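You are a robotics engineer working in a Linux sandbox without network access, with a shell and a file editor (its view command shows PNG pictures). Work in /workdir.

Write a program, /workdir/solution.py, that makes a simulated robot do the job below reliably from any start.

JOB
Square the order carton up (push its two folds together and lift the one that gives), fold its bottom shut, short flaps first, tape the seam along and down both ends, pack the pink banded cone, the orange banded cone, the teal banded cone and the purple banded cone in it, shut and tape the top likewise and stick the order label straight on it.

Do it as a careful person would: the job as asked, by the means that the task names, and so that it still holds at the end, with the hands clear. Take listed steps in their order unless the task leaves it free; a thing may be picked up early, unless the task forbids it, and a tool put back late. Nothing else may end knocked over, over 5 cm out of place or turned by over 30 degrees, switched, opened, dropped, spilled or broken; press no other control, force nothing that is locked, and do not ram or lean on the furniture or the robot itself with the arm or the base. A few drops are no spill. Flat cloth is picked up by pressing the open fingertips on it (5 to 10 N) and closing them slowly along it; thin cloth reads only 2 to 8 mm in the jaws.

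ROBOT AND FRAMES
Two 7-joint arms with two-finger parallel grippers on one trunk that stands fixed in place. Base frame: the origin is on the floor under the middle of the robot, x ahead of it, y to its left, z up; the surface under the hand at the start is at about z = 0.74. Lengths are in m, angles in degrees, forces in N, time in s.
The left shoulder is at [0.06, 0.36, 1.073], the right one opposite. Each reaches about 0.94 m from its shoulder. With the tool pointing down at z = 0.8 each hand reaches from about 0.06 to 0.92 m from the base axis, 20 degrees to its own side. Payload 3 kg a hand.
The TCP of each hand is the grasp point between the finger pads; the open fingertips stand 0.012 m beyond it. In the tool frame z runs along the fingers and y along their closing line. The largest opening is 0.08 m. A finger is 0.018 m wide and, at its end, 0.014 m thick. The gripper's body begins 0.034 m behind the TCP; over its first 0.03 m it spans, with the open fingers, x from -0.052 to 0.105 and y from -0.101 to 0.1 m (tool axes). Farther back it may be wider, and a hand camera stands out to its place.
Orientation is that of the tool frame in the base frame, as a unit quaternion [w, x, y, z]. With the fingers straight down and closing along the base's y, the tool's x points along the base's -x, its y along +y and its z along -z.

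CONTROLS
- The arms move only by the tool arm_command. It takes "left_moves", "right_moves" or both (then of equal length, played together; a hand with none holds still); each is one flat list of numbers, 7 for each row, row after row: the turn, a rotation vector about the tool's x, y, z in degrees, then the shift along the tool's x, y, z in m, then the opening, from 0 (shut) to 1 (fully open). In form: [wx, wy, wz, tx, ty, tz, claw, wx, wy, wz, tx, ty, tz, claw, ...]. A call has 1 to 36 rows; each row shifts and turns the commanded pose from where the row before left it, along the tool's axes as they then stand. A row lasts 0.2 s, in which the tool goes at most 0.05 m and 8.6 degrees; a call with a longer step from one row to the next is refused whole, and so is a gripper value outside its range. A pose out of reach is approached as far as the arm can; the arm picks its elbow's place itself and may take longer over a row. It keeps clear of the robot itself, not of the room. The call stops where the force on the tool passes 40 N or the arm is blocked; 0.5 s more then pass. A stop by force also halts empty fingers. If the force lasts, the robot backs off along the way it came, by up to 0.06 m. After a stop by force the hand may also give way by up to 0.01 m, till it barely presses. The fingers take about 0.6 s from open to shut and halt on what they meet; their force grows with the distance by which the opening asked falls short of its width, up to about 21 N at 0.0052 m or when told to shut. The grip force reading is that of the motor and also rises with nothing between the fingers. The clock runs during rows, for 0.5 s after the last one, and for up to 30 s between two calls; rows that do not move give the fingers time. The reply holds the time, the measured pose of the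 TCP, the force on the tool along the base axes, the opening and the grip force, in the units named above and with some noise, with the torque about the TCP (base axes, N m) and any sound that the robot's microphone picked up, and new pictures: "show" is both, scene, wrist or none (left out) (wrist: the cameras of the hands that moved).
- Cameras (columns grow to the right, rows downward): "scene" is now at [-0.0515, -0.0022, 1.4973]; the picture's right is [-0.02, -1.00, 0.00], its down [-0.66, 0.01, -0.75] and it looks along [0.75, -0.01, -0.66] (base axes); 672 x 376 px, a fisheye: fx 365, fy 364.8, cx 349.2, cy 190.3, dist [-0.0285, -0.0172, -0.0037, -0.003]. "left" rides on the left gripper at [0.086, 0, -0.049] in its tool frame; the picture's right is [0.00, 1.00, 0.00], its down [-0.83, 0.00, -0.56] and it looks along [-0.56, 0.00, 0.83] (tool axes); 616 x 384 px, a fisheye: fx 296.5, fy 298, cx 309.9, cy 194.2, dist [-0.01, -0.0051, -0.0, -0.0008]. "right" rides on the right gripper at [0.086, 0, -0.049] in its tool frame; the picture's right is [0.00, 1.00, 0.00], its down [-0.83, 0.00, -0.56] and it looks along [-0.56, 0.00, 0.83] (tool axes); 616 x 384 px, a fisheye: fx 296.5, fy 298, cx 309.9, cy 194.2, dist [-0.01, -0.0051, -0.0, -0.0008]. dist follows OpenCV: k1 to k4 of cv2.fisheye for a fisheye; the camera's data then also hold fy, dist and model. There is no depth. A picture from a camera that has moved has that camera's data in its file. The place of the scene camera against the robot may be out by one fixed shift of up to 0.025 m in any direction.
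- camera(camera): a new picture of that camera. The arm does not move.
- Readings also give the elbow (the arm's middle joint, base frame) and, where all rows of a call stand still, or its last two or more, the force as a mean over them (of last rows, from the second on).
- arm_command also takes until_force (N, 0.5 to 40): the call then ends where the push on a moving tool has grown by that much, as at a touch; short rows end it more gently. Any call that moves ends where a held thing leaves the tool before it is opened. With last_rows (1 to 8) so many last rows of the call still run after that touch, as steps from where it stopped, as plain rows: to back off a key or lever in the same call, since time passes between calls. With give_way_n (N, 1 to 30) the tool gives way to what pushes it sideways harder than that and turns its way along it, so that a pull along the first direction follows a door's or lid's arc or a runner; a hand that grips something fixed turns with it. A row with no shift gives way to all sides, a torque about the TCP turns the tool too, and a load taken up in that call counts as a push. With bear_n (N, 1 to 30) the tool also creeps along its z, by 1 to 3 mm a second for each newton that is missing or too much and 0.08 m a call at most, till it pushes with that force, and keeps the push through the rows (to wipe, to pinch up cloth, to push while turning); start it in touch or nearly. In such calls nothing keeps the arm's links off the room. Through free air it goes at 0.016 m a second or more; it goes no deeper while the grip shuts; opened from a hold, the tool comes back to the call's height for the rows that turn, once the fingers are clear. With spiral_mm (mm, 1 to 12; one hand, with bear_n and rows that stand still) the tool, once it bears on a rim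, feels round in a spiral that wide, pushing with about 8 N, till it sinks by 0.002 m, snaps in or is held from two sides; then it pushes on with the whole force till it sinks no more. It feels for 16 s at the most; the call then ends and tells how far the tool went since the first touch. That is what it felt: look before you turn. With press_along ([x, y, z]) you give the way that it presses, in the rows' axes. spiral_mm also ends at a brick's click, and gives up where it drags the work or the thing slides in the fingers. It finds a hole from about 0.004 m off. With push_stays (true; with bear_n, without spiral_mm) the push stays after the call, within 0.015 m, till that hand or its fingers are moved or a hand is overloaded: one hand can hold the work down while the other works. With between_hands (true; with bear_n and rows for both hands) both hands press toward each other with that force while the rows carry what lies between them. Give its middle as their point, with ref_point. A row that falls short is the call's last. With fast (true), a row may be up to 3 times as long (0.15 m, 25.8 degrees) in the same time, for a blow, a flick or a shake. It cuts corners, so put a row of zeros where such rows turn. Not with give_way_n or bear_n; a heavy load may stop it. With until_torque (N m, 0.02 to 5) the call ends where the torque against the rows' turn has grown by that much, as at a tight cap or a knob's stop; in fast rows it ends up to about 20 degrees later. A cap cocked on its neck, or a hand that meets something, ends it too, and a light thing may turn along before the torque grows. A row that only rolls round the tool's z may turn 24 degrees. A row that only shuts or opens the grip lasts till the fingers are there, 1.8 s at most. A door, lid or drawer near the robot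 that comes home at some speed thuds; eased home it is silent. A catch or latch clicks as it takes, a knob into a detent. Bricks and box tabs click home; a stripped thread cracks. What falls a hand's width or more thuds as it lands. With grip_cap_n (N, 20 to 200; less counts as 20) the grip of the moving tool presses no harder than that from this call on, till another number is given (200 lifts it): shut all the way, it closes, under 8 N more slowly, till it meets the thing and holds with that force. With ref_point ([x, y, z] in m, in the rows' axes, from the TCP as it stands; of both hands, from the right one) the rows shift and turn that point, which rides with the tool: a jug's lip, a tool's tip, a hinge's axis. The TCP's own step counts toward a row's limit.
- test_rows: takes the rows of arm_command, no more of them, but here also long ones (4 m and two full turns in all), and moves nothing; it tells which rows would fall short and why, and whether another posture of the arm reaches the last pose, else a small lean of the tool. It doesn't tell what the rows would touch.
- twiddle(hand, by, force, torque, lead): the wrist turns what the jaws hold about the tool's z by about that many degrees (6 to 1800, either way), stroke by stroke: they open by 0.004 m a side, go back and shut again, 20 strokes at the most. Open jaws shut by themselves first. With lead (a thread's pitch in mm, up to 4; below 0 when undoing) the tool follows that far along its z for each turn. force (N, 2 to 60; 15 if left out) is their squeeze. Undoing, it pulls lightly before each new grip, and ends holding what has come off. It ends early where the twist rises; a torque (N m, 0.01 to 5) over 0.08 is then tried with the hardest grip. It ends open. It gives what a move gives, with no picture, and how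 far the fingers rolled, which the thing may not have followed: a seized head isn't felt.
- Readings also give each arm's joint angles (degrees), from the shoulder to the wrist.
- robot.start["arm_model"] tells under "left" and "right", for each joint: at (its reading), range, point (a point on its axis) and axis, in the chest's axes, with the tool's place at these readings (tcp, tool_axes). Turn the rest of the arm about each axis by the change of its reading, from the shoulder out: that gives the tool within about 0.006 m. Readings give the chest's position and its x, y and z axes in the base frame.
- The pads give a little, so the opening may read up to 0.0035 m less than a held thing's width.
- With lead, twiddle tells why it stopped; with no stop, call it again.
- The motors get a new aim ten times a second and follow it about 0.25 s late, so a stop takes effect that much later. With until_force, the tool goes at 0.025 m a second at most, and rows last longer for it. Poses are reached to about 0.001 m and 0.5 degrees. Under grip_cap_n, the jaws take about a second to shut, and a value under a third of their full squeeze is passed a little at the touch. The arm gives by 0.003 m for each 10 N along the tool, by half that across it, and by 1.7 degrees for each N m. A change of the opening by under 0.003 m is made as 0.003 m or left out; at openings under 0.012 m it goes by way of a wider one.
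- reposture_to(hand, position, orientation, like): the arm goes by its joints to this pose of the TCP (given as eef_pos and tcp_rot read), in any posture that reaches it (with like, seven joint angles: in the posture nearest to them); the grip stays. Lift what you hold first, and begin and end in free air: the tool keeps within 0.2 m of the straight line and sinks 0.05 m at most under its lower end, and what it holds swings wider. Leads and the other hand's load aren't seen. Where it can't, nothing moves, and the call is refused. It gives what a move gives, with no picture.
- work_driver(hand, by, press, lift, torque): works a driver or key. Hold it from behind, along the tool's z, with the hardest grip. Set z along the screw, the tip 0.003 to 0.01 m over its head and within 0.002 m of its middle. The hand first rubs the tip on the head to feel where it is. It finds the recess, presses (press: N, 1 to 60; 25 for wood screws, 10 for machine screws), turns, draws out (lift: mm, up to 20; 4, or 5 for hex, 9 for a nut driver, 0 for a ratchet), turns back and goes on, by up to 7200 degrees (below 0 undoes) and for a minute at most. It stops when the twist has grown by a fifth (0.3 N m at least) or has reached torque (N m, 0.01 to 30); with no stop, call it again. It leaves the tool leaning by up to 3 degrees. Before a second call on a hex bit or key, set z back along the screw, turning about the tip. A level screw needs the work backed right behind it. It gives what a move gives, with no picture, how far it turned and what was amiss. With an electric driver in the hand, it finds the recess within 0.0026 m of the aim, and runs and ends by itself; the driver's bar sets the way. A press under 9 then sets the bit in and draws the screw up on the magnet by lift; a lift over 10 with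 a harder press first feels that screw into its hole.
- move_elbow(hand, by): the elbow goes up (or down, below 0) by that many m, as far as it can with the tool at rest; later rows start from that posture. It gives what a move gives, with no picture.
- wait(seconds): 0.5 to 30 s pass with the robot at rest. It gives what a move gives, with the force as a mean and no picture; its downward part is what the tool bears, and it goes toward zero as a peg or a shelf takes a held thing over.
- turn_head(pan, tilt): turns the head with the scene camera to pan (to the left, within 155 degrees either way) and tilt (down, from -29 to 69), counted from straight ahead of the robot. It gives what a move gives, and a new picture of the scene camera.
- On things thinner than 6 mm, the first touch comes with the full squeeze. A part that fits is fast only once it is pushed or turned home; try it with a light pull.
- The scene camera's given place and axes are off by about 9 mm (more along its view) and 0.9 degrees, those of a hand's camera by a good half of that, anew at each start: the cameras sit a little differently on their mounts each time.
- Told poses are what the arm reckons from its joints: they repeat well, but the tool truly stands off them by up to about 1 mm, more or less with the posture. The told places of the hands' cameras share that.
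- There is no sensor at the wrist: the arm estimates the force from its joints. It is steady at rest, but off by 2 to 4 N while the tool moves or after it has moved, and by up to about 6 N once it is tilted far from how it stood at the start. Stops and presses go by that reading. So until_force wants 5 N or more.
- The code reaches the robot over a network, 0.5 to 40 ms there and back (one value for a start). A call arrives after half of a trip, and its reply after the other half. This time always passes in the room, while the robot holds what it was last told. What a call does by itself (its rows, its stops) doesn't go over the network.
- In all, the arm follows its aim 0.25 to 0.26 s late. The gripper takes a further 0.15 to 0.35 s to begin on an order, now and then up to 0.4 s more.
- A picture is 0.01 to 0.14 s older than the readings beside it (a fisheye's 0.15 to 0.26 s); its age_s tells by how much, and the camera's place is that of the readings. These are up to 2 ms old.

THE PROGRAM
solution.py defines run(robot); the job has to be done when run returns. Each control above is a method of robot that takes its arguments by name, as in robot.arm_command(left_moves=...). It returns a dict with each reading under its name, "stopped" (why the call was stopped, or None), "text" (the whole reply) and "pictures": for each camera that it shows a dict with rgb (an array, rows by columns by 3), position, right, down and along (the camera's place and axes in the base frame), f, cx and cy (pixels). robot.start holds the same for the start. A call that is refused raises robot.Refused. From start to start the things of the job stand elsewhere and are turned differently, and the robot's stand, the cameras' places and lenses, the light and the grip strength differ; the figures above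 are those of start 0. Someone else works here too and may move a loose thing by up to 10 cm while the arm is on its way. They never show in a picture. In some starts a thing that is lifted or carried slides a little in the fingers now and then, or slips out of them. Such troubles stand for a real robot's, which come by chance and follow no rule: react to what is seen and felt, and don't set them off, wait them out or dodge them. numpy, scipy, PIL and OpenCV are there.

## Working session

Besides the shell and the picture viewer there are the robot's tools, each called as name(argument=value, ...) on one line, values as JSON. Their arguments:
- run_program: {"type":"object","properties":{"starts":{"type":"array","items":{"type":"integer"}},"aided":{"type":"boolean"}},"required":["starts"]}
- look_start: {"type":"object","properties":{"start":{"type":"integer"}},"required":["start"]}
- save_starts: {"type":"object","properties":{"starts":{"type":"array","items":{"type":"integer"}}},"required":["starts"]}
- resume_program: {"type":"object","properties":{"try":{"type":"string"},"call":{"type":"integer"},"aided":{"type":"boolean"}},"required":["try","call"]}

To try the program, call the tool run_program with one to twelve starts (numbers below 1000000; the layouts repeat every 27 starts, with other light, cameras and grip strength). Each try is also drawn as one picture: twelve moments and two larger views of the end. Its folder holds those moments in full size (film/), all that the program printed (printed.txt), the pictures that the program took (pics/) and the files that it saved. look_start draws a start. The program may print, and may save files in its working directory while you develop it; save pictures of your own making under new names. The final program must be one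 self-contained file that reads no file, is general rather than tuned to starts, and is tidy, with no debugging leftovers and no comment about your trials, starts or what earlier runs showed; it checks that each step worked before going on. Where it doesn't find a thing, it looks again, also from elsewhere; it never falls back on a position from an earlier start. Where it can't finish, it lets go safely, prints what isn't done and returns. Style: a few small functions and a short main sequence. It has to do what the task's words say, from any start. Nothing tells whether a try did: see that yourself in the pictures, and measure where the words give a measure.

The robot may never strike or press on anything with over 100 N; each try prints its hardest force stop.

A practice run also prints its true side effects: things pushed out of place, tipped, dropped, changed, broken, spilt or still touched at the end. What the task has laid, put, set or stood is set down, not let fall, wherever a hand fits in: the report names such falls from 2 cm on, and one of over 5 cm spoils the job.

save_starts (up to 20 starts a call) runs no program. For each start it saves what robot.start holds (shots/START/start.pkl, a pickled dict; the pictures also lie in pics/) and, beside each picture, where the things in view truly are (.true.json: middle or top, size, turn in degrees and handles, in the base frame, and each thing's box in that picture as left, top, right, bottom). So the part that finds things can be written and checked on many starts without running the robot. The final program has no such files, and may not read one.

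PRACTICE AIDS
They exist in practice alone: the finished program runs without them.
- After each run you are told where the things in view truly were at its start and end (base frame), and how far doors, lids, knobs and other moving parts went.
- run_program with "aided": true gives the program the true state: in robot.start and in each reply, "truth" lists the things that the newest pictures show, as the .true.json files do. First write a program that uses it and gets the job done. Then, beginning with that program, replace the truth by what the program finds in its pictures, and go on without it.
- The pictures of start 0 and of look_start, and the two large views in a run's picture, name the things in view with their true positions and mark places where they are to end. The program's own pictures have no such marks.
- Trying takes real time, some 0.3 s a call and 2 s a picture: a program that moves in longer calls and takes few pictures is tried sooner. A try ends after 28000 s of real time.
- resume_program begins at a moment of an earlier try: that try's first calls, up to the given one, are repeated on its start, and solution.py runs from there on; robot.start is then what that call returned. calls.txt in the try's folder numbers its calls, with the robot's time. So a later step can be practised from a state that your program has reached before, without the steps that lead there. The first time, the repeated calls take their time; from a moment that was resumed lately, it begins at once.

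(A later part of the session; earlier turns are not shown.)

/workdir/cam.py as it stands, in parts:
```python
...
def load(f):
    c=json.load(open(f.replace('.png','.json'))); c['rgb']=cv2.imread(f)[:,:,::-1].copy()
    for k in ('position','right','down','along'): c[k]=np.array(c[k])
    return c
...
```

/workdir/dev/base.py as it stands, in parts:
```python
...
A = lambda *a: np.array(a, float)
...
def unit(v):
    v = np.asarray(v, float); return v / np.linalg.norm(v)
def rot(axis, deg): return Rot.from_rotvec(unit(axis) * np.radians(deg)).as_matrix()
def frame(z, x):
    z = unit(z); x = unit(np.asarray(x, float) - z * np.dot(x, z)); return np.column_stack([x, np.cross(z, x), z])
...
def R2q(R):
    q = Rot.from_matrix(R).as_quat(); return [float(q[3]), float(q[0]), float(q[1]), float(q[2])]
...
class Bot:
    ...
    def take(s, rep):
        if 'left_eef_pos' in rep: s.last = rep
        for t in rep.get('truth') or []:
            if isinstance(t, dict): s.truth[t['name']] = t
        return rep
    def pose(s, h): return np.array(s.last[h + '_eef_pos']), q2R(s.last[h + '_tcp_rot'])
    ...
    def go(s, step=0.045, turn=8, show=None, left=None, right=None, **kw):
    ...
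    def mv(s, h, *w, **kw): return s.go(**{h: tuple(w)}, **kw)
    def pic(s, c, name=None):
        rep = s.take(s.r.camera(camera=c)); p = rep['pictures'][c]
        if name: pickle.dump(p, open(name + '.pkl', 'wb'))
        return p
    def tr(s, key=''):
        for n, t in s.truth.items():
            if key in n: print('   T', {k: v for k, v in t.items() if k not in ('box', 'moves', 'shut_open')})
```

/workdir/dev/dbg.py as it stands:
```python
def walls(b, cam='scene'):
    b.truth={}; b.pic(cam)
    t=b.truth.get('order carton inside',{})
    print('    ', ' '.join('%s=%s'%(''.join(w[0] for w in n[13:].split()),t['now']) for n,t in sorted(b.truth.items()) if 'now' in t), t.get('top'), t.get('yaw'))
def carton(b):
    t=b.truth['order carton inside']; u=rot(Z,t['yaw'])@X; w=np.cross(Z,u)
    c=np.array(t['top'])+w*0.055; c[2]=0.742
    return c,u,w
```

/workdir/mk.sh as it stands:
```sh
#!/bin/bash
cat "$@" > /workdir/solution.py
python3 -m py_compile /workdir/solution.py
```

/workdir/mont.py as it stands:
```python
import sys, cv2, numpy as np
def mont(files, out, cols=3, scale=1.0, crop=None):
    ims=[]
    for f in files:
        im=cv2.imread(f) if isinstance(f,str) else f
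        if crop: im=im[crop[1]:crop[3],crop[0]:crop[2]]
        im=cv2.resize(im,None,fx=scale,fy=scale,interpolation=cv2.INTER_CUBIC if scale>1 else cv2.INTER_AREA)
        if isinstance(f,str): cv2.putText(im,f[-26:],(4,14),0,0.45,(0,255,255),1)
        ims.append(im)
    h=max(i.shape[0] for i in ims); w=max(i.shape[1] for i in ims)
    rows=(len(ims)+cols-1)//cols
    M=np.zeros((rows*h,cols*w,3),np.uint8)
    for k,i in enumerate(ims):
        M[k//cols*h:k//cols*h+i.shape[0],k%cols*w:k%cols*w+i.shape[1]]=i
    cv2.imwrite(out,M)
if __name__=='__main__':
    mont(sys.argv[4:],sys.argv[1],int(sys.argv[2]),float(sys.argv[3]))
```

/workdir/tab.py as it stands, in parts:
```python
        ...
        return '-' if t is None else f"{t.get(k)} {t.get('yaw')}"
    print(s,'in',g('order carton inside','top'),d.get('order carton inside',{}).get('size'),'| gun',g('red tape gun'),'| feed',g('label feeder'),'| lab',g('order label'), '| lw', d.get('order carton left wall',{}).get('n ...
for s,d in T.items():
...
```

resume_program(try="011_start16", call=49, aided=true)

```text
start 16: the program ran to its end; ended at 122 s after 25 calls; force stops 0; side effects: none; picture: runs/012_start16/film.png
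truly, at the start (base frame, m): pink banded cone middle [0.682, -0.276, 0.787], turned -107.0 degrees; order carton inside top [0.6, 0.175, 0.818], turned -90.0 degrees; orange banded cone middle [0.563, -0.308, 0.787], turned 139.0 degrees; teal banded cone middle [0.482, -0.264, 0.787], turned 120.0 degrees; purple banded cone middle [0.495, -0.177, 0.787], turned -10.0 degrees; order label middle [0.765, -0.175, 0.815], turned -90.0 degrees; order carton left wall middle [0.655, 0.205, 0.748], turned to 2.0 degrees (shut 90.0, open 0.0); order carton left bottom flap middle [0.56, 0.205, 0.748], turned to 0.0 degrees (shut 90.0, open 0.0); order carton front bottom flap middle [0.556, 0.175, 0.742], turned to 0.0 degrees (shut 90.0, open 0.0); order carton back wall middle [0.655, 0.025, 0.751], turned to 178.0 degrees (shut 90.0, open 0.0); order carton back bottom flap middle [0.556, 0.025, 0.751], turned to 0.0 degrees (shut 90.0, open 0.0); order carton left top flap middle [0.75, 0.205, 0.748], turned to 0.0 degrees (shut 90.0, open 0.0); order carton front top flap middle [0.754, 0.175, 0.742], turned to 0.0 degrees (shut 90.0, open 0.0); order carton right wall middle [0.655, -0.005, 0.744], turned to 2.0 degrees (shut 90.0, open 0.0); order carton right bottom flap middle [0.56, -0.005, 0.744], turned to -0.0 degrees (shut 90.0, open 0.0); order carton back top flap middle [0.754, 0.025, 0.751], turned to 0.0 degrees (shut 90.0, open 0.0)
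truly, at the end (base frame, m): order carton middle [0.595, 0.152, 0.742], turned -87.0 degrees; pink banded cone middle [0.682, -0.276, 0.787], turned -107.0 degrees; order carton inside top [0.54, 0.149, 0.818], turned -87.0 degrees; orange banded cone middle [0.563, -0.308, 0.787], turned 139.0 degrees; teal banded cone middle [0.482, -0.264, 0.787], turned 120.0 degrees; purple banded cone middle [0.495, -0.177, 0.787], turned -10.0 degrees; order label middle [0.765, -0.175, 0.815], turned -90.0 degrees; order carton left wall middle [0.592, 0.198, 0.791], turned to 37.2 degrees (shut 90.0, open 0.0); order carton left top flap middle [0.687, 0.203, 0.791], turned to 0.0 degrees (shut 90.0, open 0.0); order carton right wall middle [0.603, -0.014, 0.788], turned to 37.2 degrees (shut 90.0, open 0.0); order carton left bottom flap middle [0.497, 0.193, 0.791], turned to 0.0 degrees (shut 90.0, open 0.0); red tape gun middle [0.654, 0.384, 0.769], turned 2.0 degrees; order carton front top flap middle [0.693, 0.157, 0.742], turned to 0.2 degrees (shut 90.0, open 0.0); order carton back wall middle [0.601, 0.033, 0.836], turned to 142.8 degrees (shut 90.0, open 0.0); order carton right bottom flap middle [0.509, -0.019, 0.787], turned to 0.0 degrees (shut 90.0, open 0.0); order carton front bottom flap middle [0.496, 0.146, 0.742], turned to 0.1 degrees (shut 90.0, open 0.0)
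truly, parts that move: order carton left wall turns from 90 (shut) to 0 (open) degrees: 2 at the start, 2 to 92.7 on the way, 37.2 at the end; order carton left bottom flap turns from 90 (shut) to 0 (open) degrees: 0 at the start, 0 to 0 on the way, 0 at the end; order carton front bottom flap turns from 90 (shut) to 0 (open) degrees: 0 at the start, 0 to 0.1 on the way, 0.1 at the end; order carton back wall turns from 90 (shut) to 0 (open) degrees: 178 at the start, 87.3 to 178 on the way, 142.8 at the end; order carton back bottom flap turns from 90 (shut) to 0 (open) degrees: 0 at the start, 0 to 0 on the way, 0 at the end; order carton left top flap turns from 90 (shut) to 0 (open) degrees: 0 at the start, 0 to 0 on the way, 0 at the end; order carton front top flap turns from 90 (shut) to 0 (open) degrees: 0 at the start, 0 to 0.2 on the way, 0.2 at the end; order carton right wall turns from 90 (shut) to 0 (open) degrees: 2 at the start, 2 to 92.7 on the way, 37.2 at the end
[-0.3, -7.6, 1.9] [-0.1, 7.4, 4.9]
     bbf=0.0 btf=0.0 bw=94.5 lbf=0.0 ltf=0.0 lw=85.6 rbf=0.0 rtf=0.0 rw=85.6 None None
[-0.6, -7.2, 1.7] [0.0, 7.5, 4.5]
     bbf=0.0 btf=0.0 bw=94.4 lbf=0.0 ltf=0.0 lw=85.6 rbf=0.0 rtf=0.0 rw=85.6 None None
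[-0.5, -7.2, 1.8] [0.0, 7.5, 4.2]
     bbf=0.0 btf=0.0 bw=94.4 lbf=0.0 ltf=0.0 lw=85.6 rbf=0.0 rtf=0.0 rw=85.6 None None
[-0.4, -7.4, 2.0] [0.1, 7.5, 3.8]
     bbf=0.0 btf=0.0 bw=94.4 lbf=0.0 ltf=0.0 lw=85.6 rbf=0.0 rtf=0.0 rw=85.6 None None
[109.8] r p[ 0.5988 -0.0062  0.8894] e[-1.4  4.4  0.4] a0.4 F[ 1.1 -1.8  0.6] o0.08 g0.0  
[1.3, -2.0, 1.0] [0.8, 1.1, 1.2]
     bbf=0.0 btf=0.0 bw=97.8 lbf=0.0 ltf=0.0 lw=82.2 rbf=0.0 rtf=0.0 rw=82.2 None None
[112.2] r p[ 0.6003 -0.0257  0.887 ] e[-0.1 -0.1  1. ] a0.2 F[-1.1  0.   0.3] o0.08 g0.1  
[-0.9, -0.3, 0.6] [0.2, -0.3, 1.0]
     bbf=0.0 btf=0.0 bw=110.1 lbf=0.0 ltf=0.0 lw=69.9 rbf=0.0 rtf=0.0 rw=69.9 None None
[114.5] r p[ 0.6009 -0.0411  0.8799] e[ 0.2 -0.5 -1.1] a0.0 F[-2.   0.5  1.3] o0.08 g0.1  
[-1.9, 0.3, 1.5] [0.2, -0.4, 0.7]
     bbf=0.0 btf=0.0 bw=121.0 lbf=0.0 ltf=0.0 lw=59.0 rbf=0.0 rtf=0.0 rw=59.0 None None
[116.9] r p[ 0.601  -0.0546  0.8739] e[ 0.1  1.  -0.1] a0.2 F[-1.2  1.1 -1.2] o0.08 g0.1  
[-1.3, 1.1, -1.2] [0.5, -1.2, 0.8]
     bbf=0.0 bw=126.1 ftf=0.1 lbf=0.0 ltf=0.0 lw=53.9 rbf=0.0 rtf=0.0 rw=53.9 None None
[119.3] r p[ 0.6007 -0.0706  0.8647] e[-0.5 -0.  -0.3] a0.2 F[-0.9  1.2 -0.5] o0.08 g0.1  
[-0.9, 0.9, -0.5] [0.5, -1.2, 0.8]
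     bbf=0.0 bw=142.8 lbf=0.0 ltf=0.0 lw=37.2 rbf=0.0 rtf=-0.0 rw=37.2 [0.54, 0.149, 0.818] -87.0
[121.9] r p[ 0.6017 -0.1201  0.8655] e[0.1 0.5 0.8] a0.2 F[-0.6  0.6  0.1] o0.08 g0.0  
     bw=142.8 fbf=0.1 ftf=0.2 lbf=0.0 ltf=0.0 lw=37.2 rbf=0.0 rw=37.2 [0.54, 0.149, 0.818] -87.0
```

```bash
cd /workdir && ls runs/003_start0/pics runs/004_start0/pics runs/005_start16/pics | tr '\n' ' '; python3 mont.py v/a.png 4 0.5 runs/003_start0/pics/*.png
```

```text
runs/003_start0/pics: 000_left.json 000_left.png 000_right.json 000_right.png 000_scene.json 000_scene.png 005_left.json 005_left.png 006_left.json 006_left.png 008_left.json 008_left.png 009_left.json 009_left.png 009_scene.json 009_scene.png 010_left.json 010_left.png 010_scene.json 010_scene.png 011_left.json 011_left.png 011_scene.json 011_scene.png 012_left.json 012_left.png 012_scene.json 012_scene.png  runs/004_start0/pics: 000_left.json 000_left.png 000_right.json 000_right.png 000_scene.json 000_scene.png 005_left.json 005_left.png 009_left.json 009_left.png 012_left.json 012_left.png 016_left.json 016_left.png 019_left.json 019_left.png 023_left.json 023_left.png 030_right.json 030_right.png 033_right.json 033_right.png 037_right.json 037_right.png 041_right.json 041_right.png 041_scene.json 041_scene.png 043_right.json 043_right.png 044_scene.json 044_scene.png 047_right.json 047_right.png 048_left.json 048_left.png  runs/005_start16/pics: 000_left.json 000_left.png 000_right.json 000_right.png 000_scene.json 000_scene.png 001_scene.json 001_scene.png 003_left.json 003_left.png 003_right.json 003_right.png 003_scene.json 003_scene.png 011_scene.json 011_scene.png 013_scene.json 013_scene.png 015_scene.json 015_scene.png 017_scene.json 017_scene.png 019_scene.json 019_scene.png 021_scene.json 021_scene.png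 023_scene.json 023_scene.png 024_left.json 024_left.png 025_right.json 025_right.png 
```

View /workdir/v/a.png

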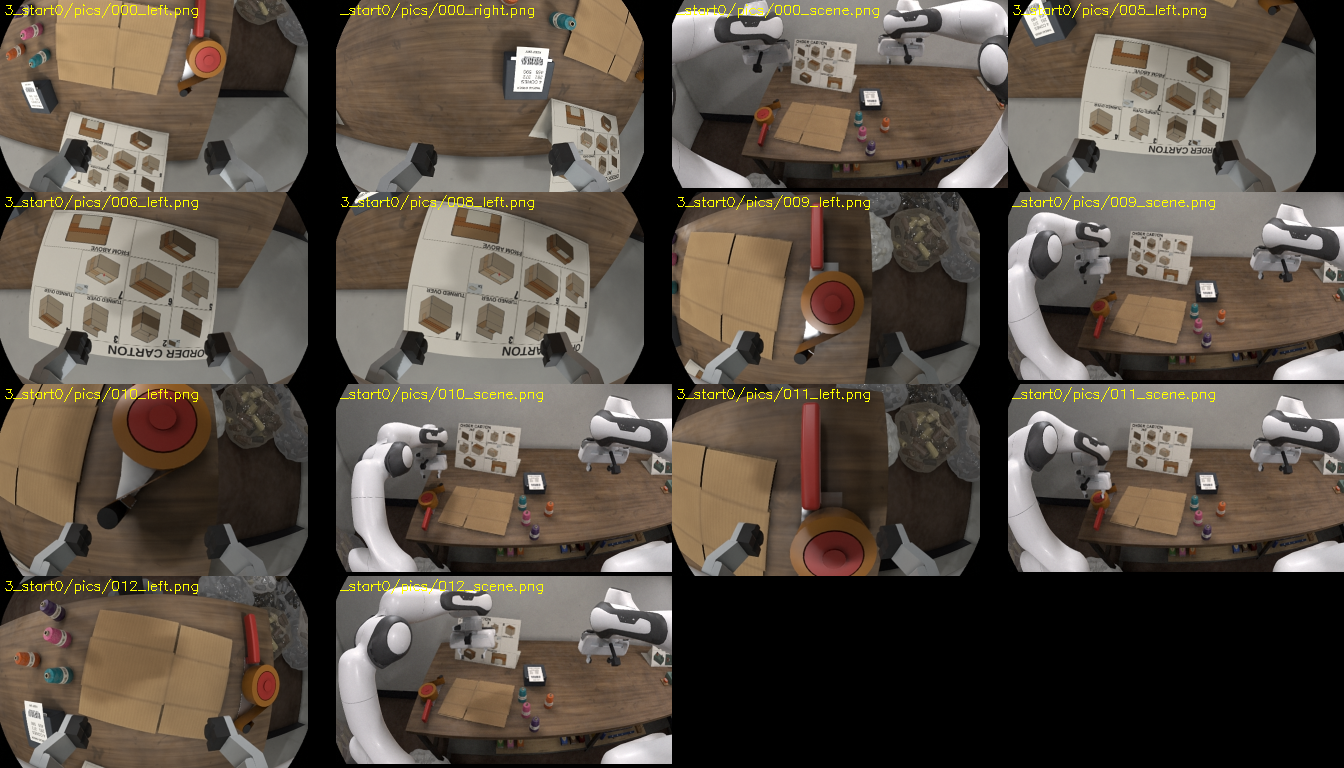

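```bash
cd /workdir && python3 -c "
import cv2
im=cv2.imread('runs/003_start0/pics/006_left.png')[20:340,50:450][::-1,::-1]
cv2.imwrite('v/a.png',cv2.resize(im,None,fx=3,fy=3,interpolation=cv2.INTER_CUBIC))"
```

```text
(no output)
```

View /workdir/v/a.png

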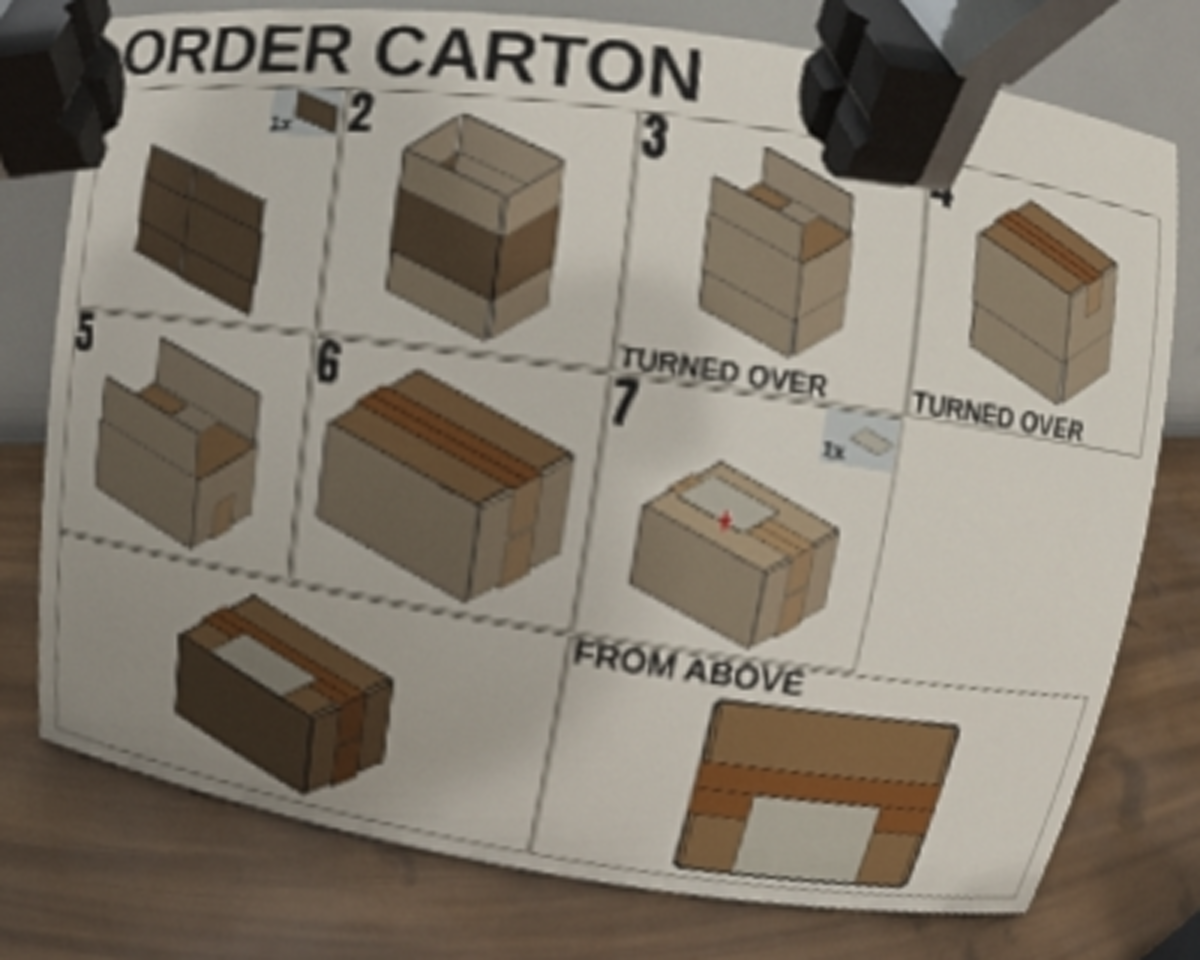

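```bash
cd /workdir && cat > dev/e5.py <<'EOF'
def run(robot):
    b = Bot(robot)
    b.go(left=(b.pose('left')[0]+Y*.01+Z*.25,),right=(b.pose('right')[0]+Z*.2,))
    b.go(left=(A(.5,.42,1.1),),right=(A(.45,-.2,1.05),))
    walls(b); c,u,w=carton(b); th=np.radians(b.truth['order carton left wall']['now'])
    D=c-u*.105+.15*(u*np.cos(th)+Z*np.sin(th))+Z*.004
    g=D+u*.06-w*(.135-.018)+Z*.008
    R=frame(w*np.cos(np.radians(25))-Z*np.sin(np.radians(25)),u)
    b.mv('right',g-R[:,2]*.07+Z*.08,R,.6); print(b.last['right_joint angles'])
    b.mv('right',g-R[:,2]*.05,R,.6,show='both')
    b.mv('right',g,R,.6,step=.02); b.mv('right',None,None,0); walls(b)
    P=c+w*.135; P=P+u*np.dot(g-P,u); P[2]=.74
    path=[]
    for k in range(1,13):
        a=7.5*k; Q=rot(-u,a)
        path.append((P+Q@(g-P)-w*.2*k/12+Z*.015*min(1,k/4),rot(-u,a*65/90)@R,0))
    b.go(right=path[:6]); walls(b); b.tr('bottom flap')
    b.go(right=path[6:]); walls(b); b.tr('bottom flap')
    p,R=b.pose('right')
    b.mv('right',A(.6,.03,p[2]),rot(Z,-18)@R); 
    b.mv('right',b.pose('right')[0]-Z*.013,None,step=.01); walls(b)
    b.mv('right',None,None,.5); walls(b)
    b.mv('right',b.pose('right')[0]+Z*.1);b.mv('right',A(.55,-.35,1.1)); walls(b); b.tr('carton')
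EOF
./mk.sh dev/base.py dev/dbg.py dev/e5.py
```

```text
(no output)
```

resume_program(try="011_start16", call=54, aided=true)

```text
start 16: the program ran to its end; ended at 74 s after 20 calls; force stops 0; side effects: none; picture: runs/013_start16/film.png
truly, at the start (base frame, m): pink banded cone middle [0.682, -0.276, 0.787], turned -107.0 degrees; order carton inside top [0.6, 0.175, 0.818], turned -90.0 degrees; orange banded cone middle [0.563, -0.308, 0.787], turned 139.0 degrees; teal banded cone middle [0.482, -0.264, 0.787], turned 120.0 degrees; purple banded cone middle [0.495, -0.177, 0.787], turned -10.0 degrees; order label middle [0.765, -0.175, 0.815], turned -90.0 degrees; order carton left wall middle [0.655, 0.205, 0.748], turned to 2.0 degrees (shut 90.0, open 0.0); order carton left bottom flap middle [0.56, 0.205, 0.748], turned to 0.0 degrees (shut 90.0, open 0.0); order carton front bottom flap middle [0.556, 0.175, 0.742], turned to 0.0 degrees (shut 90.0, open 0.0); order carton back wall middle [0.655, 0.025, 0.751], turned to 178.0 degrees (shut 90.0, open 0.0); order carton back bottom flap middle [0.556, 0.025, 0.751], turned to 0.0 degrees (shut 90.0, open 0.0); order carton left top flap middle [0.75, 0.205, 0.748], turned to 0.0 degrees (shut 90.0, open 0.0); order carton front top flap middle [0.754, 0.175, 0.742], turned to 0.0 degrees (shut 90.0, open 0.0); order carton right wall middle [0.655, -0.005, 0.744], turned to 2.0 degrees (shut 90.0, open 0.0); order carton right bottom flap middle [0.56, -0.005, 0.744], turned to -0.0 degrees (shut 90.0, open 0.0); order carton back top flap middle [0.754, 0.025, 0.751], turned to 0.0 degrees (shut 90.0, open 0.0)
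truly, at the end (base frame, m): order carton middle [0.521, 0.123, 0.876], turned -105.0 degrees; pink banded cone middle [0.682, -0.276, 0.787], turned -107.0 degrees; orange banded cone middle [0.563, -0.308, 0.787], turned 139.0 degrees; teal banded cone middle [0.482, -0.264, 0.787], turned 120.0 degrees; purple banded cone middle [0.495, -0.177, 0.787], turned -10.0 degrees; order label middle [0.765, -0.175, 0.815], turned -90.0 degrees; order carton left bottom flap middle [0.583, 0.156, 0.971], turned to 0.0 degrees (shut 90.0, open 0.0); order carton front bottom flap middle [0.521, 0.123, 0.975], turned to 0.1 degrees (shut 90.0, open 0.0); order carton right bottom flap middle [0.526, -0.048, 0.971], turned to -0.0 degrees (shut 90.0, open 0.0); order carton left wall middle [0.583, 0.156, 0.876], turned to 39.6 degrees (shut 90.0, open 0.0); order carton back bottom flap middle [0.588, -0.014, 0.975], turned to -0.3 degrees (shut 90.0, open 0.0); order carton right wall middle [0.526, -0.048, 0.876], turned to 39.6 degrees (shut 90.0, open 0.0); red tape gun middle [0.654, 0.384, 0.769], turned 2.0 degrees; order carton back wall middle [0.588, -0.014, 0.876], turned to 140.4 degrees (shut 90.0, open 0.0); order carton left top flap middle [0.583, 0.157, 0.782], turned to -1.1 degrees (shut 90.0, open 0.0); order carton right top flap middle [0.526, -0.048, 0.782], turned to 1.0 degrees (shut 90.0, open 0.0)
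truly, parts that move: order carton left wall turns from 90 (shut) to 0 (open) degrees: 2 at the start, 2 to 85.6 on the way, 39.6 at the end; order carton left bottom flap turns from 90 (shut) to 0 (open) degrees: 0 at the start, 0 to 0 on the way, 0 at the end; order carton front bottom flap turns from 90 (shut) to 0 (open) degrees: 0 at the start, 0 to 0.1 on the way, 0.1 at the end; order carton back wall turns from 90 (shut) to 0 (open) degrees: 178 at the start, 94.5 to 178 on the way, 140.4 at the end; order carton back bottom flap turns from 90 (shut) to 0 (open) degrees: 0 at the start, -14.2 to 0.3 on the way, -0.3 at the end; order carton left top flap turns from 90 (shut) to 0 (open) degrees: 0 at the start, -1.1 to 0 on the way, -1.1 at the end; order carton front top flap turns from 90 (shut) to 0 (open) degrees: 0 at the start, 0 to 2.2 on the way, 1.9 at the end; order carton right wall turns from 90 (shut) to 0 (open) degrees: 2 at the start, 2 to 85.6 on the way, 39.6 at the end
0.595, 0.176, 1.006]], 'axis': [0.69, -0.72, 0.05], 'pivot': [0.583, 0.192, 0.937], 'now': 0.0}
[68.1] r p[0.6003 0.0289 1.0066] e[ 0.3 -1.1  0.3] a0.6 F[ 0.3 -0.3 -1.2] o0.0032 g30.2  
[69.0] r p[0.6008 0.0292 0.9975] e[0.5 0.3 3.9] a0.7 F[-2.2  0.9  6.8] o0.0032 g29.7  
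     bbf=0.3 btf=-0.1 bw=140.5 fbf=0.1 lbf=0.0 lw=39.5 rbf=-0.0 rtf=1.0 rw=39.5 [0.596, 0.103, 0.931] -105.0
[70.8] r p[0.6007 0.0292 0.9975] e[-0.1  0.   0. ] a0.1 F[-1.4  1.4 -0.4] o0.0403 g0.0  
     bbf=-0.3 btf=-0.1 bw=140.4 fbf=0.1 lbf=0.0 lw=39.6 rbf=-0.0 rtf=1.0 rw=39.6 [0.595, 0.103, 0.931] -105.0
[72.0] r p[0.6    0.0301 1.0937] e[-0.7  0.9 -3.8] a0.9 F[-0.7 -0.3 -0.3] o0.0403 g0.1  
[74.3] r p[ 0.5487 -0.3479  1.1005] e[-1.3  2.1  0.5] a0.2 F[-0.7  0.5 -0.9] o0.0403 g0.0  
     bbf=-0.3 bw=140.4 fbf=0.1 lbf=0.0 ltf=-1.1 lw=39.6 rbf=-0.0 rw=39.6 [0.595, 0.103, 0.931] -105.0
   T {'name': 'order carton', 'centre': [0.521, 0.123, 0.876], 'size': [0.21, 0.121, 0.004], 'yaw': -105.0, 'tilt': 90, 'foot_top_z': [0.816, 0.937]}
   T {'name': 'order carton inside', 'top': [0.595, 0.103, 0.931], 'size': [0.198, 0.138], 'yaw': -105.0}
   T {'name': 'order carton left bottom flap', 'centre': [0.583, 0.156, 0.971], 'handles': [[0.593, 0.135, 1.001]], 'axis': [0.42, -0.91, 0.0], 'pivot': [0.583, 0.156, 0.933], 'now': 0.0}
   T {'name': 'order carton front bottom flap', 'centre': [0.521, 0.123, 0.975], 'handles': [[0.53, 0.155, 1.005]], 'axis': [0.25, 0.97, 0.0], 'pivot': [0.521, 0.123, 0.937], 'now': 0.1}
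   T {'name': 'order carton right bottom flap', 'centre': [0.526, -0.048, 0.971], 'handles': [[0.516, -0.026, 1.001]], 'axis': [-0.42, 0.91, 0.0], 'pivot': [0.526, -0.048, 0.933], 'now': -0.0}
   T {'name': 'order carton left wall', 'centre': [0.583, 0.156, 0.876], 'axis': [0.0, 0.0, 1.0], 'pivot': [0.613, 0.088, 0.876], 'now': 39.6}
   T {'name': 'order carton back bottom flap', 'centre': [0.588, -0.014, 0.975], 'handles': [[0.579, -0.047, 1.005]], 'axis': [-0.25, -0.97, 0.0], 'pivot': [0.588, -0.014, 0.937], 'now': -0.3}
   T {'name': 'order carton right wall', 'centre': [0.526, -0.048, 0.876], 'axis': [0.0, 0.0, 1.0], 'pivot': [0.496, 0.021, 0.876], 'now': 39.6}
   T {'name': 'order carton back wall', 'centre': [0.588, -0.014, 0.876], 'axis': [0.0, 0.0, 1.0], 'pivot': [0.559, -0.115, 0.876], 'now': 140.4}
   T {'name': 'order carton left top flap', 'centre': [0.583, 0.157, 0.782], 'handles': [[0.584, 0.157, 0.752]], 'axis': [-0.42, 0.91, 0.0], 'pivot': [0.583, 0.156, 0.82], 'now': -1.1}
```

```bash
cd /workdir && cat > dev/e6.py <<'EOF'
def tilt(d,deg): return frame(d*np.cos(np.radians(deg))-Z*np.sin(np.radians(deg)),Z)
def run(robot):
    b = Bot(robot)
    u=rot(Z,-105)@X; w=np.cross(Z,u); th=np.radians(39.6)
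    Ac=A(.521,.123,.905)-u*.105; C=Ac+.21*u+.15*(u*np.cos(th)+w*np.sin(th)); m=(Ac+C)/2; e=unit(C-Ac); print(Ac,C,e)
    RL,RR=tilt(e,12),tilt(-e,12)
    def at(t,o,back=0):
        d=np.sqrt(.21**2+.15**2+2*.21*.15*np.cos(np.radians(t)))/2+.002-o/2/np.tan(np.radians(t/2))+.012+back
        return dict(left=(m-e*d,RL,o/.08),right=(m+e*d,RR,o/.08))
    b.go(left=(Ac-e*.06+Z*.15,RL,.3),right=(C+e*.06+Z*.15,RR,.3)); print(b.last['left_joint angles'],b.last['right_joint angles'])
    b.go(**at(40,.024,.06),show='both')
    b.go(**at(40,.024),step=.02)
    for T in (90,120,150,165):
        for t in range(60,T+1,15): 
            if t>=T-30: b.go(**at(t,.024),step=.01)
        r=robot.wait(seconds=.5); print(r['right_force'],r['left_force']); walls(b)
        b.go(**at(T*.42,.024,.0),step=.01); walls(b)
        r=robot.wait(seconds=.5); print(r['right_force'],r['left_force'])
EOF
cat > dev/dbg.py <<'EOF'
def walls(b, cam='scene'):
    b.truth={}; b.pic(cam)
    t=b.truth.get('order carton inside',{})
    print('    ', ' '.join('%s=%s'%(''.join(w[0] for w in n[13:].split()),t['now']) for n,t in sorted(b.truth.items()) if 'now' in t), t.get('top'), t.get('yaw'))
def carton(b):
    t=b.truth['order carton inside']; u=rot(Z,t['yaw'])@X; w=np.cross(Z,u)
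    c=np.array(t['top'])+w*0.055; c[2]=0.742
    return c,u,w
EOF
./mk.sh dev/base.py dev/dbg.py dev/e6.py; tail -3 runs/013_start16/calls.txt
```

```text
72 72.0 s arm_command
73 74.3 s arm_command
74 74.3 s camera
```

resume_program(try="013_start16", call=74, aided=true)

```text
start 16: the program ran to its end; ended at 104 s after 35 calls; force stops 0; side effects: order carton right is still touched; order carton left bottom is still touched; order carton back bottom is still touched; order carton right bottom is still touched; order carton front bottom is still touched; picture: runs/014_start16/film.png
truly, at the start (base frame, m): pink banded cone middle [0.682, -0.276, 0.787], turned -107.0 degrees; order carton inside top [0.6, 0.175, 0.818], turned -90.0 degrees; orange banded cone middle [0.563, -0.308, 0.787], turned 139.0 degrees; teal banded cone middle [0.482, -0.264, 0.787], turned 120.0 degrees; purple banded cone middle [0.495, -0.177, 0.787], turned -10.0 degrees; order label middle [0.765, -0.175, 0.815], turned -90.0 degrees; order carton left wall middle [0.655, 0.205, 0.748], turned to 2.0 degrees (shut 90.0, open 0.0); order carton left bottom flap middle [0.56, 0.205, 0.748], turned to 0.0 degrees (shut 90.0, open 0.0); order carton front bottom flap middle [0.556, 0.175, 0.742], turned to 0.0 degrees (shut 90.0, open 0.0); order carton back wall middle [0.655, 0.025, 0.751], turned to 178.0 degrees (shut 90.0, open 0.0); order carton back bottom flap middle [0.556, 0.025, 0.751], turned to 0.0 degrees (shut 90.0, open 0.0); order carton left top flap middle [0.75, 0.205, 0.748], turned to 0.0 degrees (shut 90.0, open 0.0); order carton front top flap middle [0.754, 0.175, 0.742], turned to 0.0 degrees (shut 90.0, open 0.0);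 order carton right wall middle [0.655, -0.005, 0.744], turned to 2.0 degrees (shut 90.0, open 0.0); order carton right bottom flap middle [0.56, -0.005, 0.744], turned to -0.0 degrees (shut 90.0, open 0.0); order carton back top flap middle [0.754, 0.025, 0.751], turned to 0.0 degrees (shut 90.0, open 0.0)
truly, at the end (base frame, m): order carton middle [0.515, 0.138, 0.876], turned -105.0 degrees; pink banded cone middle [0.682, -0.276, 0.787], turned -107.0 degrees; order carton inside top [0.589, 0.118, 0.931], turned -105.0 degrees; orange banded cone middle [0.563, -0.308, 0.787], turned 139.0 degrees; teal banded cone middle [0.482, -0.264, 0.787], turned 120.0 degrees; purple banded cone middle [0.495, -0.177, 0.787], turned -10.0 degrees; order label middle [0.765, -0.175, 0.815], turned -90.0 degrees; order carton right bottom flap middle [0.522, -0.031, 0.971], turned to 1.2 degrees (shut 90.0, open 0.0); order carton left bottom flap middle [0.579, 0.172, 0.971], turned to 2.0 degrees (shut 90.0, open 0.0); order carton right wall middle [0.522, -0.031, 0.876], turned to 41.9 degrees (shut 90.0, open 0.0); order carton front bottom flap middle [0.516, 0.138, 0.975], turned to 0.4 degrees (shut 90.0, open 0.0); order carton back bottom flap middle [0.586, 0.003, 0.975], turned to 1.0 degrees (shut 90.0, open 0.0); order carton back wall middle [0.586, 0.003, 0.876], turned to 138.1 degrees (shut 90.0, open 0.0); order carton left wall middle [0.58, 0.173, 0.876], turned to 41.9 degrees (shut 90.0, open 0.0); order carton right top flap middle [0.522, -0.031, 0.781], turned to 1.0 degrees (shut 90.0, open 0.0); order carton back top flap middle [0.586, 0.003, 0.778], turned to 0.0 degrees (shut 90.0, open 0.0)
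truly, parts that move: order carton left wall turns from 90 (shut) to 0 (open) degrees: 2 at the start, 2 to 41.9 on the way, 41.9 at the end; order carton left bottom flap turns from 90 (shut) to 0 (open) degrees: 0 at the start, 0 to 2 on the way, 2 at the end; order carton front bottom flap turns from 90 (shut) to 0 (open) degrees: 0 at the start, 0 to 0.4 on the way, 0.4 at the end; order carton back wall turns from 90 (shut) to 0 (open) degrees: 178 at the start, 138.1 to 178 on the way, 138.1 at the end; order carton back bottom flap turns from 90 (shut) to 0 (open) degrees: 0 at the start, -14.2 to 1 on the way, 1 at the end; order carton left top flap turns from 90 (shut) to 0 (open) degrees: 0 at the start, -1.1 to 0 on the way, -1.1 at the end; order carton front top flap turns from 90 (shut) to 0 (open) degrees: 0 at the start, 0 to 0.2 on the way, 0.2 at the end; order carton right wall turns from 90 (shut) to 0 (open) degrees: 2 at the start, 2 to 41.9 on the way, 41.9 at the end
.3 btf=-0.1 bw=140.4 fbf=0.1 lbf=0.0 lw=39.6 rbf=-0.0 rtf=1.0 rw=39.6 [0.595, 0.103, 0.931] -105.0
[91.2] l p[0.5392 0.2753 1.039 ] e[ -9.4  68.7 134. ] a29.8 F[ 1.5 -0.7 -0.2] o0.0243 g0.0  
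[91.2] r p[ 0.5571 -0.1434  0.9766] e[  1.3 -46.4  71.6] a10.0 F[-7.3  2.  -2.9] o0.0241 g0.2  
     bbf=-0.3 btf=-0.1 bw=140.4 fbf=0.1 lbf=0.0 lw=39.6 rbf=-0.0 rtf=1.0 rw=39.6 [0.595, 0.103, 0.931] -105.0
[-7.5, 2.1, -2.8] [1.7, -0.9, -0.3]
[93.1] l p[0.54   0.2707 1.0356] e[ -9.8 115.2 130.6] a29.1 F[ 2.1 -0.1 -0.4] o0.0243 g0.2  
[93.1] r p[ 0.5565 -0.1385  0.9728] e[  1.9 -92.6  67.8] a9.5 F[-7.6  2.1 -2.2] o0.0241 g0.1  
[94.0] l p[0.54   0.2618 1.0306] e[-10.2 123.7 125.6] a28.5 F[ 2.  -0.4  0.1] o0.0243 g0.0  
[94.0] r p[ 0.5565 -0.1271  0.966 ] e[  2.3 -98.7  61. ] a8.4 F[-8.   1.2 -3.1] o0.0241 g0.0  
[95.0] l p[0.5399 0.2524 1.0253] e[-10.8 132.  120.3] a27.7 F[3.8 1.3 0.1] o0.0243 g0.0  
[95.0] r p[ 0.5565 -0.1148  0.9591] e[   2.7 -104.    54.1] a7.5 F[-8.3  1.8 -0.9] o0.0241 g0.2  
[-8.2, 1.9, -1.0] [4.2, 1.5, 0.2]
     bbf=-0.3 btf=-0.1 bw=140.4 fbf=0.1 lbf=0.0 lw=39.6 rbf=-0.0 rtf=1.0 rw=39.6 [0.594, 0.103, 0.931] -105.0
[96.8] l p[0.5406 0.2506 1.0237] e[ -8.1  47.1 118.7] a27.6 F[3.5 1.6 0.9] o0.0243 g0.2  
[96.8] r p[ 0.556  -0.1135  0.9549] e[  0.2 -19.7  49.9] a6.8 F[-9.1  0.5 -0.7] o0.0241 g0.1  
     bbf=-0.3 btf=-0.1 bw=140.4 fbf=0.1 lbf=0.0 lw=39.6 rbf=-0.0 rtf=1.0 rw=39.6 [0.594, 0.103, 0.931] -105.0
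[-9.0, 0.6, -0.6] [3.2, 1.4, 1.0]
[98.5] l p[0.5405 0.2462 1.0201] e[ -9.7 108.1 115.1] a27.0 F[ 2.3  0.5 -0.2] o0.0243 g0.0  
[98.5] r p[ 0.5565 -0.1081  0.9523] e[  2.3 -79.7  47.3] a6.8 F[-8.7  2.1 -2.5] o0.0241 g0.3  
[99.5] l p[0.5399 0.2375 1.0155] e[-10.8 117.1 110.5] a26.5 F[ 4.  -0.5  0.3] o0.0243 g0.1  
[99.5] r p[ 0.556  -0.0981  0.9474] e[  2.2 -87.3  42.4] a5.9 F[-8.8  0.3 -1.6] o0.0241 g0.2  
[101.0] l p[0.5411 0.2295 1.0108] e[ -9.9 124.4 105.8] a25.4 F[3.5 4.4 3.1] o0.0247 g3.7  
[101.0] r p[ 0.5566 -0.0884  0.9435] e[  3.2 -92.9  38.5] a4.9 F[-9.5 -3.9  3.6] o0.0249 g4.0  
[-9.6, -3.9, 3.5] [3.6, 4.5, 3.0]
     bbf=1.0 btf=0.0 bw=138.1 fbf=0.4 lbf=2.0 lw=41.9 rbf=1.2 rtf=1.0 rw=41.9 [0.589, 0.118, 0.931] -105.0
[102.8] l p[0.541  0.2294 1.0107] e[ -7.7  28.9 105.7] a25.4 F[3.6 6.7 5.7] o0.0247 g4.4  
[102.8] r p[ 0.5565 -0.0885  0.9411] e[ 0.8  2.3 36.1] a4.9 F[-8.3 -4.5  4.6] o0.0253 g4.8  
     bbf=1.0 btf=0.0 bw=138.1 fbf=0.4 lbf=2.0 lw=41.9 rbf=1.2 rtf=1.0 rw=41.9 [0.589, 0.118, 0.931] -105.0
[-7.8, -4.4, 4.3] [3.5, 6.8, 5.6]
```

```bash
cd /workdir && head -14 runs/014_start16/printed.txt | cut -c1-200; python3 -c "
import pickle
s=pickle.load(open('shots/16/start.pkl','rb'))
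import json
for h in ('left','right'):
    m=s['arm_model'][h]; print(h, m if not isinstance(m,dict) else '')
    if isinstance(m,dict):
        for k,v in m.items(): print(' ',k,v)
"; python3 mont.py v/a.png 2 1 $(ls runs/014_start16/pics/*scene.png | head -2)
```

```text
[0.5482 0.2244 0.905 ] [ 0.5563 -0.1148  0.905 ] [ 0.0238 -0.9997  0.    ]
[79.6] l p[0.5376 0.307  1.0655] e[-9.1 22.6 10.5] a32.3 F[ 2.9 -0.3  0. ] o0.0243 g0.1  
[79.6] r p[ 0.5581 -0.1976  1.0606] e[  0.4 -22.8   5.6] a21.4 F[-8.1  2.4 -2.1] o0.0241 g0.0  
[75.4, -98.6, -90.4, 148.1, -47.6, 33.5, -208.7] [-72.3, 35.9, 77.8, 123.0, 41.0, 69.3, 46.9]
[81.1] l p[0.538  0.3058 1.0629] e[ -9.2  40.6 157.9] a32.3 F[ 3.4 -0.8  0.8] o0.0243 g0.1  
[81.1] r p[ 0.5578 -0.1897  1.0297] e[  0.6 -34.1 124.7] a17.3 F[-8.6  0.4 -2.2] o0.0241 g0.0  
[82.0] l p[0.5385 0.3023 1.0611] e[-10.1  97.  156.1] a32.1 F[3.3 0.2 0. ] o0.0243 g0.0  
[82.0] r p[ 0.5578 -0.1811  1.0167] e[  2.  -85.5 111.7] a15.7 F[-8.8  1.6 -2.4] o0.0241 g0.1  
[82.8] l p[0.5384 0.2996 1.0584] e[-10.2  95.  153.4] a31.7 F[ 4.2 -0.1 -0.4] o0.0243 g0.0  
[82.8] r p[ 0.5572 -0.1765  1.011 ] e[  1.4 -81.5 106. ] a14.9 F[-7.9 -0.4 -1.5] o0.0241 g0.2  
[83.5] l p[0.5387 0.2971 1.0557] e[-10.1 100.  150.7] a31.5 F[ 3.9 -0.2 -0.1] o0.0243 g0.0  
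[83.5] r p[ 0.5569 -0.1706  1.0062] e[  1.3 -83.1 101.2] a14.2 F[-9.4  0.  -3.6] o0.0241 g0.1  
[84.2] l p[0.539  0.2921 1.053 ] e[-10.1 106.3 148. ] a31.1 F[ 3.4 -0.1 -0.3] o0.0243 g0.1  
[84.2] r p[ 0.5579 -0.167   1.0001] e[  2.6 -90.8  95.1] a13.4 F[-7.   0.6 -3.2] o0.0241 g0.1  
left 
  at [17.68, 8.6, 4.06, 111.29, -0.64, 60.18, 21.91]
  range [[-164.0, 164.0], [-99.0, 99.0], [-164.0, 164.0], [6.0, 174.0], [-164.0, 164.0], [-33.0, 179.0], [-209.0, 119.0]]
  point [[0.06, 0.36, 0.0], [0.06, 0.36, 0.0], [0.105, 0.3457, 0.3124], [0.1808, 0.3154, 0.3001], [0.5279, 0.1759, 0.1804], [0.5279, 0.1759, 0.1804], [0.6093, 0.1429, 0.0734]]
  axis [[0.0, 0.0, -1.0], [0.3036, 0.9528, 0.0], [-0.1424, 0.0454, -0.9888], [0.3696, 0.9291, -0.0106], [-0.8038, 0.3254, 0.498], [0.3748, 0.9271, -0.0009], [0.0011, 0.0005, 1.0]]
  slides [False, False, False, False, False, False, False]
  tcp [0.6092, 0.1428, -0.0266]
  tool_axes [[-1.0, 0.0018, 0.0011], [0.0018, 1.0, -0.0005], [-0.0011, -0.0005, -1.0]]
right 
  at [5.94, -26.15, 5.39, 137.86, 2.58, 68.22, 10.06]
  range [[-164.0, 164.0], [-99.0, 99.0], [-164.0, 164.0], [6.0, 174.0], [-164.0, 164.0], [-33.0, 179.0], [-209.0, 119.0]]
  point [[0.06, -0.36, 0.0], [0.06, -0.36, 0.0], [-0.0785, -0.3744, 0.2837], [-0.006, -0.3591, 0.3199], [0.3749, -0.2894, 0.2538], [0.3749, -0.2894, 0.2538], [0.4616, -0.2743, 0.1468]]
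  axis [[0.0, 0.0, 1.0], [-0.1035, 0.9946, 0.0], [-0.4383, -0.0456, 0.8977], [-0.1869, 0.9815, -0.0414], [0.9149, 0.1585, -0.3713], [-0.1706, 0.9853, 0.0004], [-0.0002, 0.0003, -1.0]]
  slides [False, False, False, False, False, False, False]
  tcp [0.4615, -0.2743, 0.0468]
  tool_axes [[-1.0, 0.0041, 0.0002], [0.0041, 1.0, 0.0003], [-0.0002, 0.0003, -1.0]]
```

View /workdir/v/a.png

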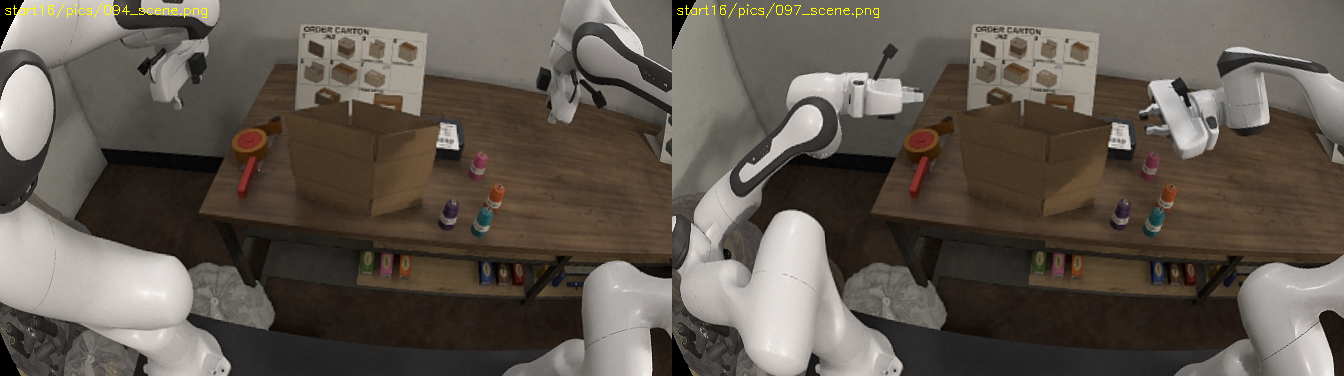

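```bash
cd /workdir && cat > dev/kin.py <<'EOF'
class Arm:
    def __init__(s, start, h):
        m = start['arm_model'][h]; o = np.array(start['chest position'])
        s.q0 = np.array(m['at']); s.lim = np.array(m['range']); s.pt = np.array(m['point']) + o
        s.ax = np.array([unit(a) for a in m['axis']]); s.p0 = np.array(m['tcp']) + o; s.R0 = np.array(m['tool_axes']).T
    def fk(s, q):
        R, t, pts, axes = np.eye(3), np.zeros(3), [], []
        for a, p, Q in zip(s.ax, s.pt, Rot.from_rotvec(s.ax * np.radians(q - s.q0)[:, None]).as_matrix()):
            pts.append(R @ p + t); axes.append(R @ a)
            t = t + R @ (p - Q @ p); R = R @ Q
        return R @ s.p0 + t, R @ s.R0, np.array(pts), np.array(axes)
    def ik(s, p, R, q, n=40):
        q = np.array(q, float)
        for _ in range(n):
            t, Q, pts, axes = s.fk(q)
            e = np.r_[p - t, .3 * Rot.from_matrix(R @ Q.T).as_rotvec()]
            J = np.vstack([np.cross(axes, t - pts).T, .3 * axes.T])
            pull = np.zeros(7); pull[2] = -np.radians(q[2]) * .5
            Ji = J.T @ np.linalg.inv(J @ J.T + 1e-4 * np.eye(6))
            d = np.degrees(Ji @ e + (np.eye(7) - Ji @ J) @ pull)
            q = np.clip(q + d * min(1, 25 / (np.abs(d).max() + 1e-9)), s.lim[:, 0] + 4, s.lim[:, 1] - 4)
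        return q, np.linalg.norm(e)
    def best(s, p, R):
        out = []
        for q5 in (-60, 0, 60):
            for q7 in (-150, -45, 60):
                q, e = s.ik(p, R, [10, 15, 0, 115, q5, 60, q7], 25)
                out.append((e * 100 + (abs(q[4]) + abs(q[2])) / 300 + max(0, 20 - (q - s.lim[:, 0]).min(), 20 - (s.lim[:, 1] - q).min()) / 30, list(q), e))
        c, q, e = min(out); return np.array(q), e
def swing(b, h, p, R, like=None):
    if like is None: like, e = Arm(b.r.start if 'arm_model' in b.r.start else START, h).best(p, R)
    rep = b.take(b.r.reposture_to(hand=h, position=[float(v) for v in p], orientation=R2q(R), like=[float(v) for v in like]))
    print(f"[{rep['clock']:.1f}] swing {h} like {np.round(like)} got {rep[h+'_joint angles']} e{np.round((b.pose(h)[0]-p)*1000,1)}", rep['stopped'] or '')
    return rep
EOF
python3 - <<'EOF'
import pickle
s=pickle.load(open('/workdir/shots/16/start.pkl','rb'))
open('/workdir/dev/start.py','w').write('START='+repr({k:s[k] for k in ('arm_model','chest position')})+'\n')
exec(open('/workdir/dev/base.py').read()); exec(open('/workdir/dev/kin.py').read())
def tilt(d,deg): return frame(d*np.cos(np.radians(deg))-Z*np.sin(np.radians(deg)),Z)
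L,R_=Arm(s,'left'),Arm(s,'right')
print(L.fk(np.array([75.4, -98.6, -90.4, 148.1, -47.6, 33.5, -208.7]))[0], R_.fk(np.array([-72.3, 35.9, 77.8, 123.0, 41.0, 69.3, 46.9]))[0])
t=time.time()
for x in (.5,.7):
  for y in (.3,.1):
    for roll in (0,90,180,-90):
        q,e=L.best(A(x,y,.9),tilt(-Y,12)@rot(Z,roll)); print(x,y,roll,np.round(q),round(e,4))
print(time.time()-t)
EOF
```

```text
[0.5376 0.3071 1.0655] [ 0.5582 -0.1973  1.0613]
0.5 0.3 0 [-17.  21.  -0. 135.  70.  86.  23.] 0.0
0.5 0.3 90 [-17.  21.  -0. 135.  70.  86. -67.] 0.0
0.5 0.3 180 [ -17.   21.    0.  135.   70.   86. -157.] 0.0
0.5 0.3 -90 [-17.  21.  -0. 135.  70.  86. 113.] 0.0
0.5 0.1 0 [ 10.  20.   0. 137.  95.  75.  24.] 0.0
0.5 0.1 90 [ 10.  20.   0. 137.  95.  75. -66.] 0.0
0.5 0.1 180 [  10.   20.    0.  137.   95.   75. -156.] 0.0
0.5 0.1 -90 [ 10.  20.   0. 137.  95.  75. 114.] 0.0
0.7 0.3 0 [-12.  44.  -0.  94.  73.  89.  40.] 0.0
0.7 0.3 90 [-12.  44.   0.  94.  73.  89. -50.] 0.0
0.7 0.3 180 [ -12.   44.   -0.   94.   73.   89. -140.] 0.0
0.7 0.3 -90 [-10.  45.  -3.  94.  74.  91. 115.] 0.0791
0.7 0.1 0 [ 7. 43.  0. 97. 87. 76. 41.] 0.0
0.7 0.1 90 [  7.  43.   0.  97.  87.  76. -49.] 0.0
0.7 0.1 180 [   7.   43.    0.   97.   87.   76. -139.] 0.0
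0.7 0.1 -90 [  7.  43.  -0.  97.  88.  77. 115.] 0.0847
0.6053118705749512
```

```bash
cd /workdir && python3 - <<'EOF'
s=open('dev/e6.py').read()
s=s.replace("b.go(left=(Ac-e*.06+Z*.15,RL,.3),right=(C+e*.06+Z*.15,RR,.3));","swing(b,'left',Ac-e*.1+Z*.15,RL); swing(b,'right',C+e*.1+Z*.15,RR);")
s=s.replace("b.go(**at(40,.024,.06),show='both')","b.go(**at(40,.024,.06),show='both'); print(b.last['left_joint angles'],b.last['right_joint angles'])")
open('dev/e6.py','w').write(s)
EOF
cat > mk.sh <<'EOF'
#!/bin/bash
cd /workdir; cat dev/base.py dev/start.py dev/kin.py dev/dbg.py "$@" > solution.py
python3 -m py_compile solution.py
EOF
./mk.sh dev/e6.py
```

```text
(no output)
```

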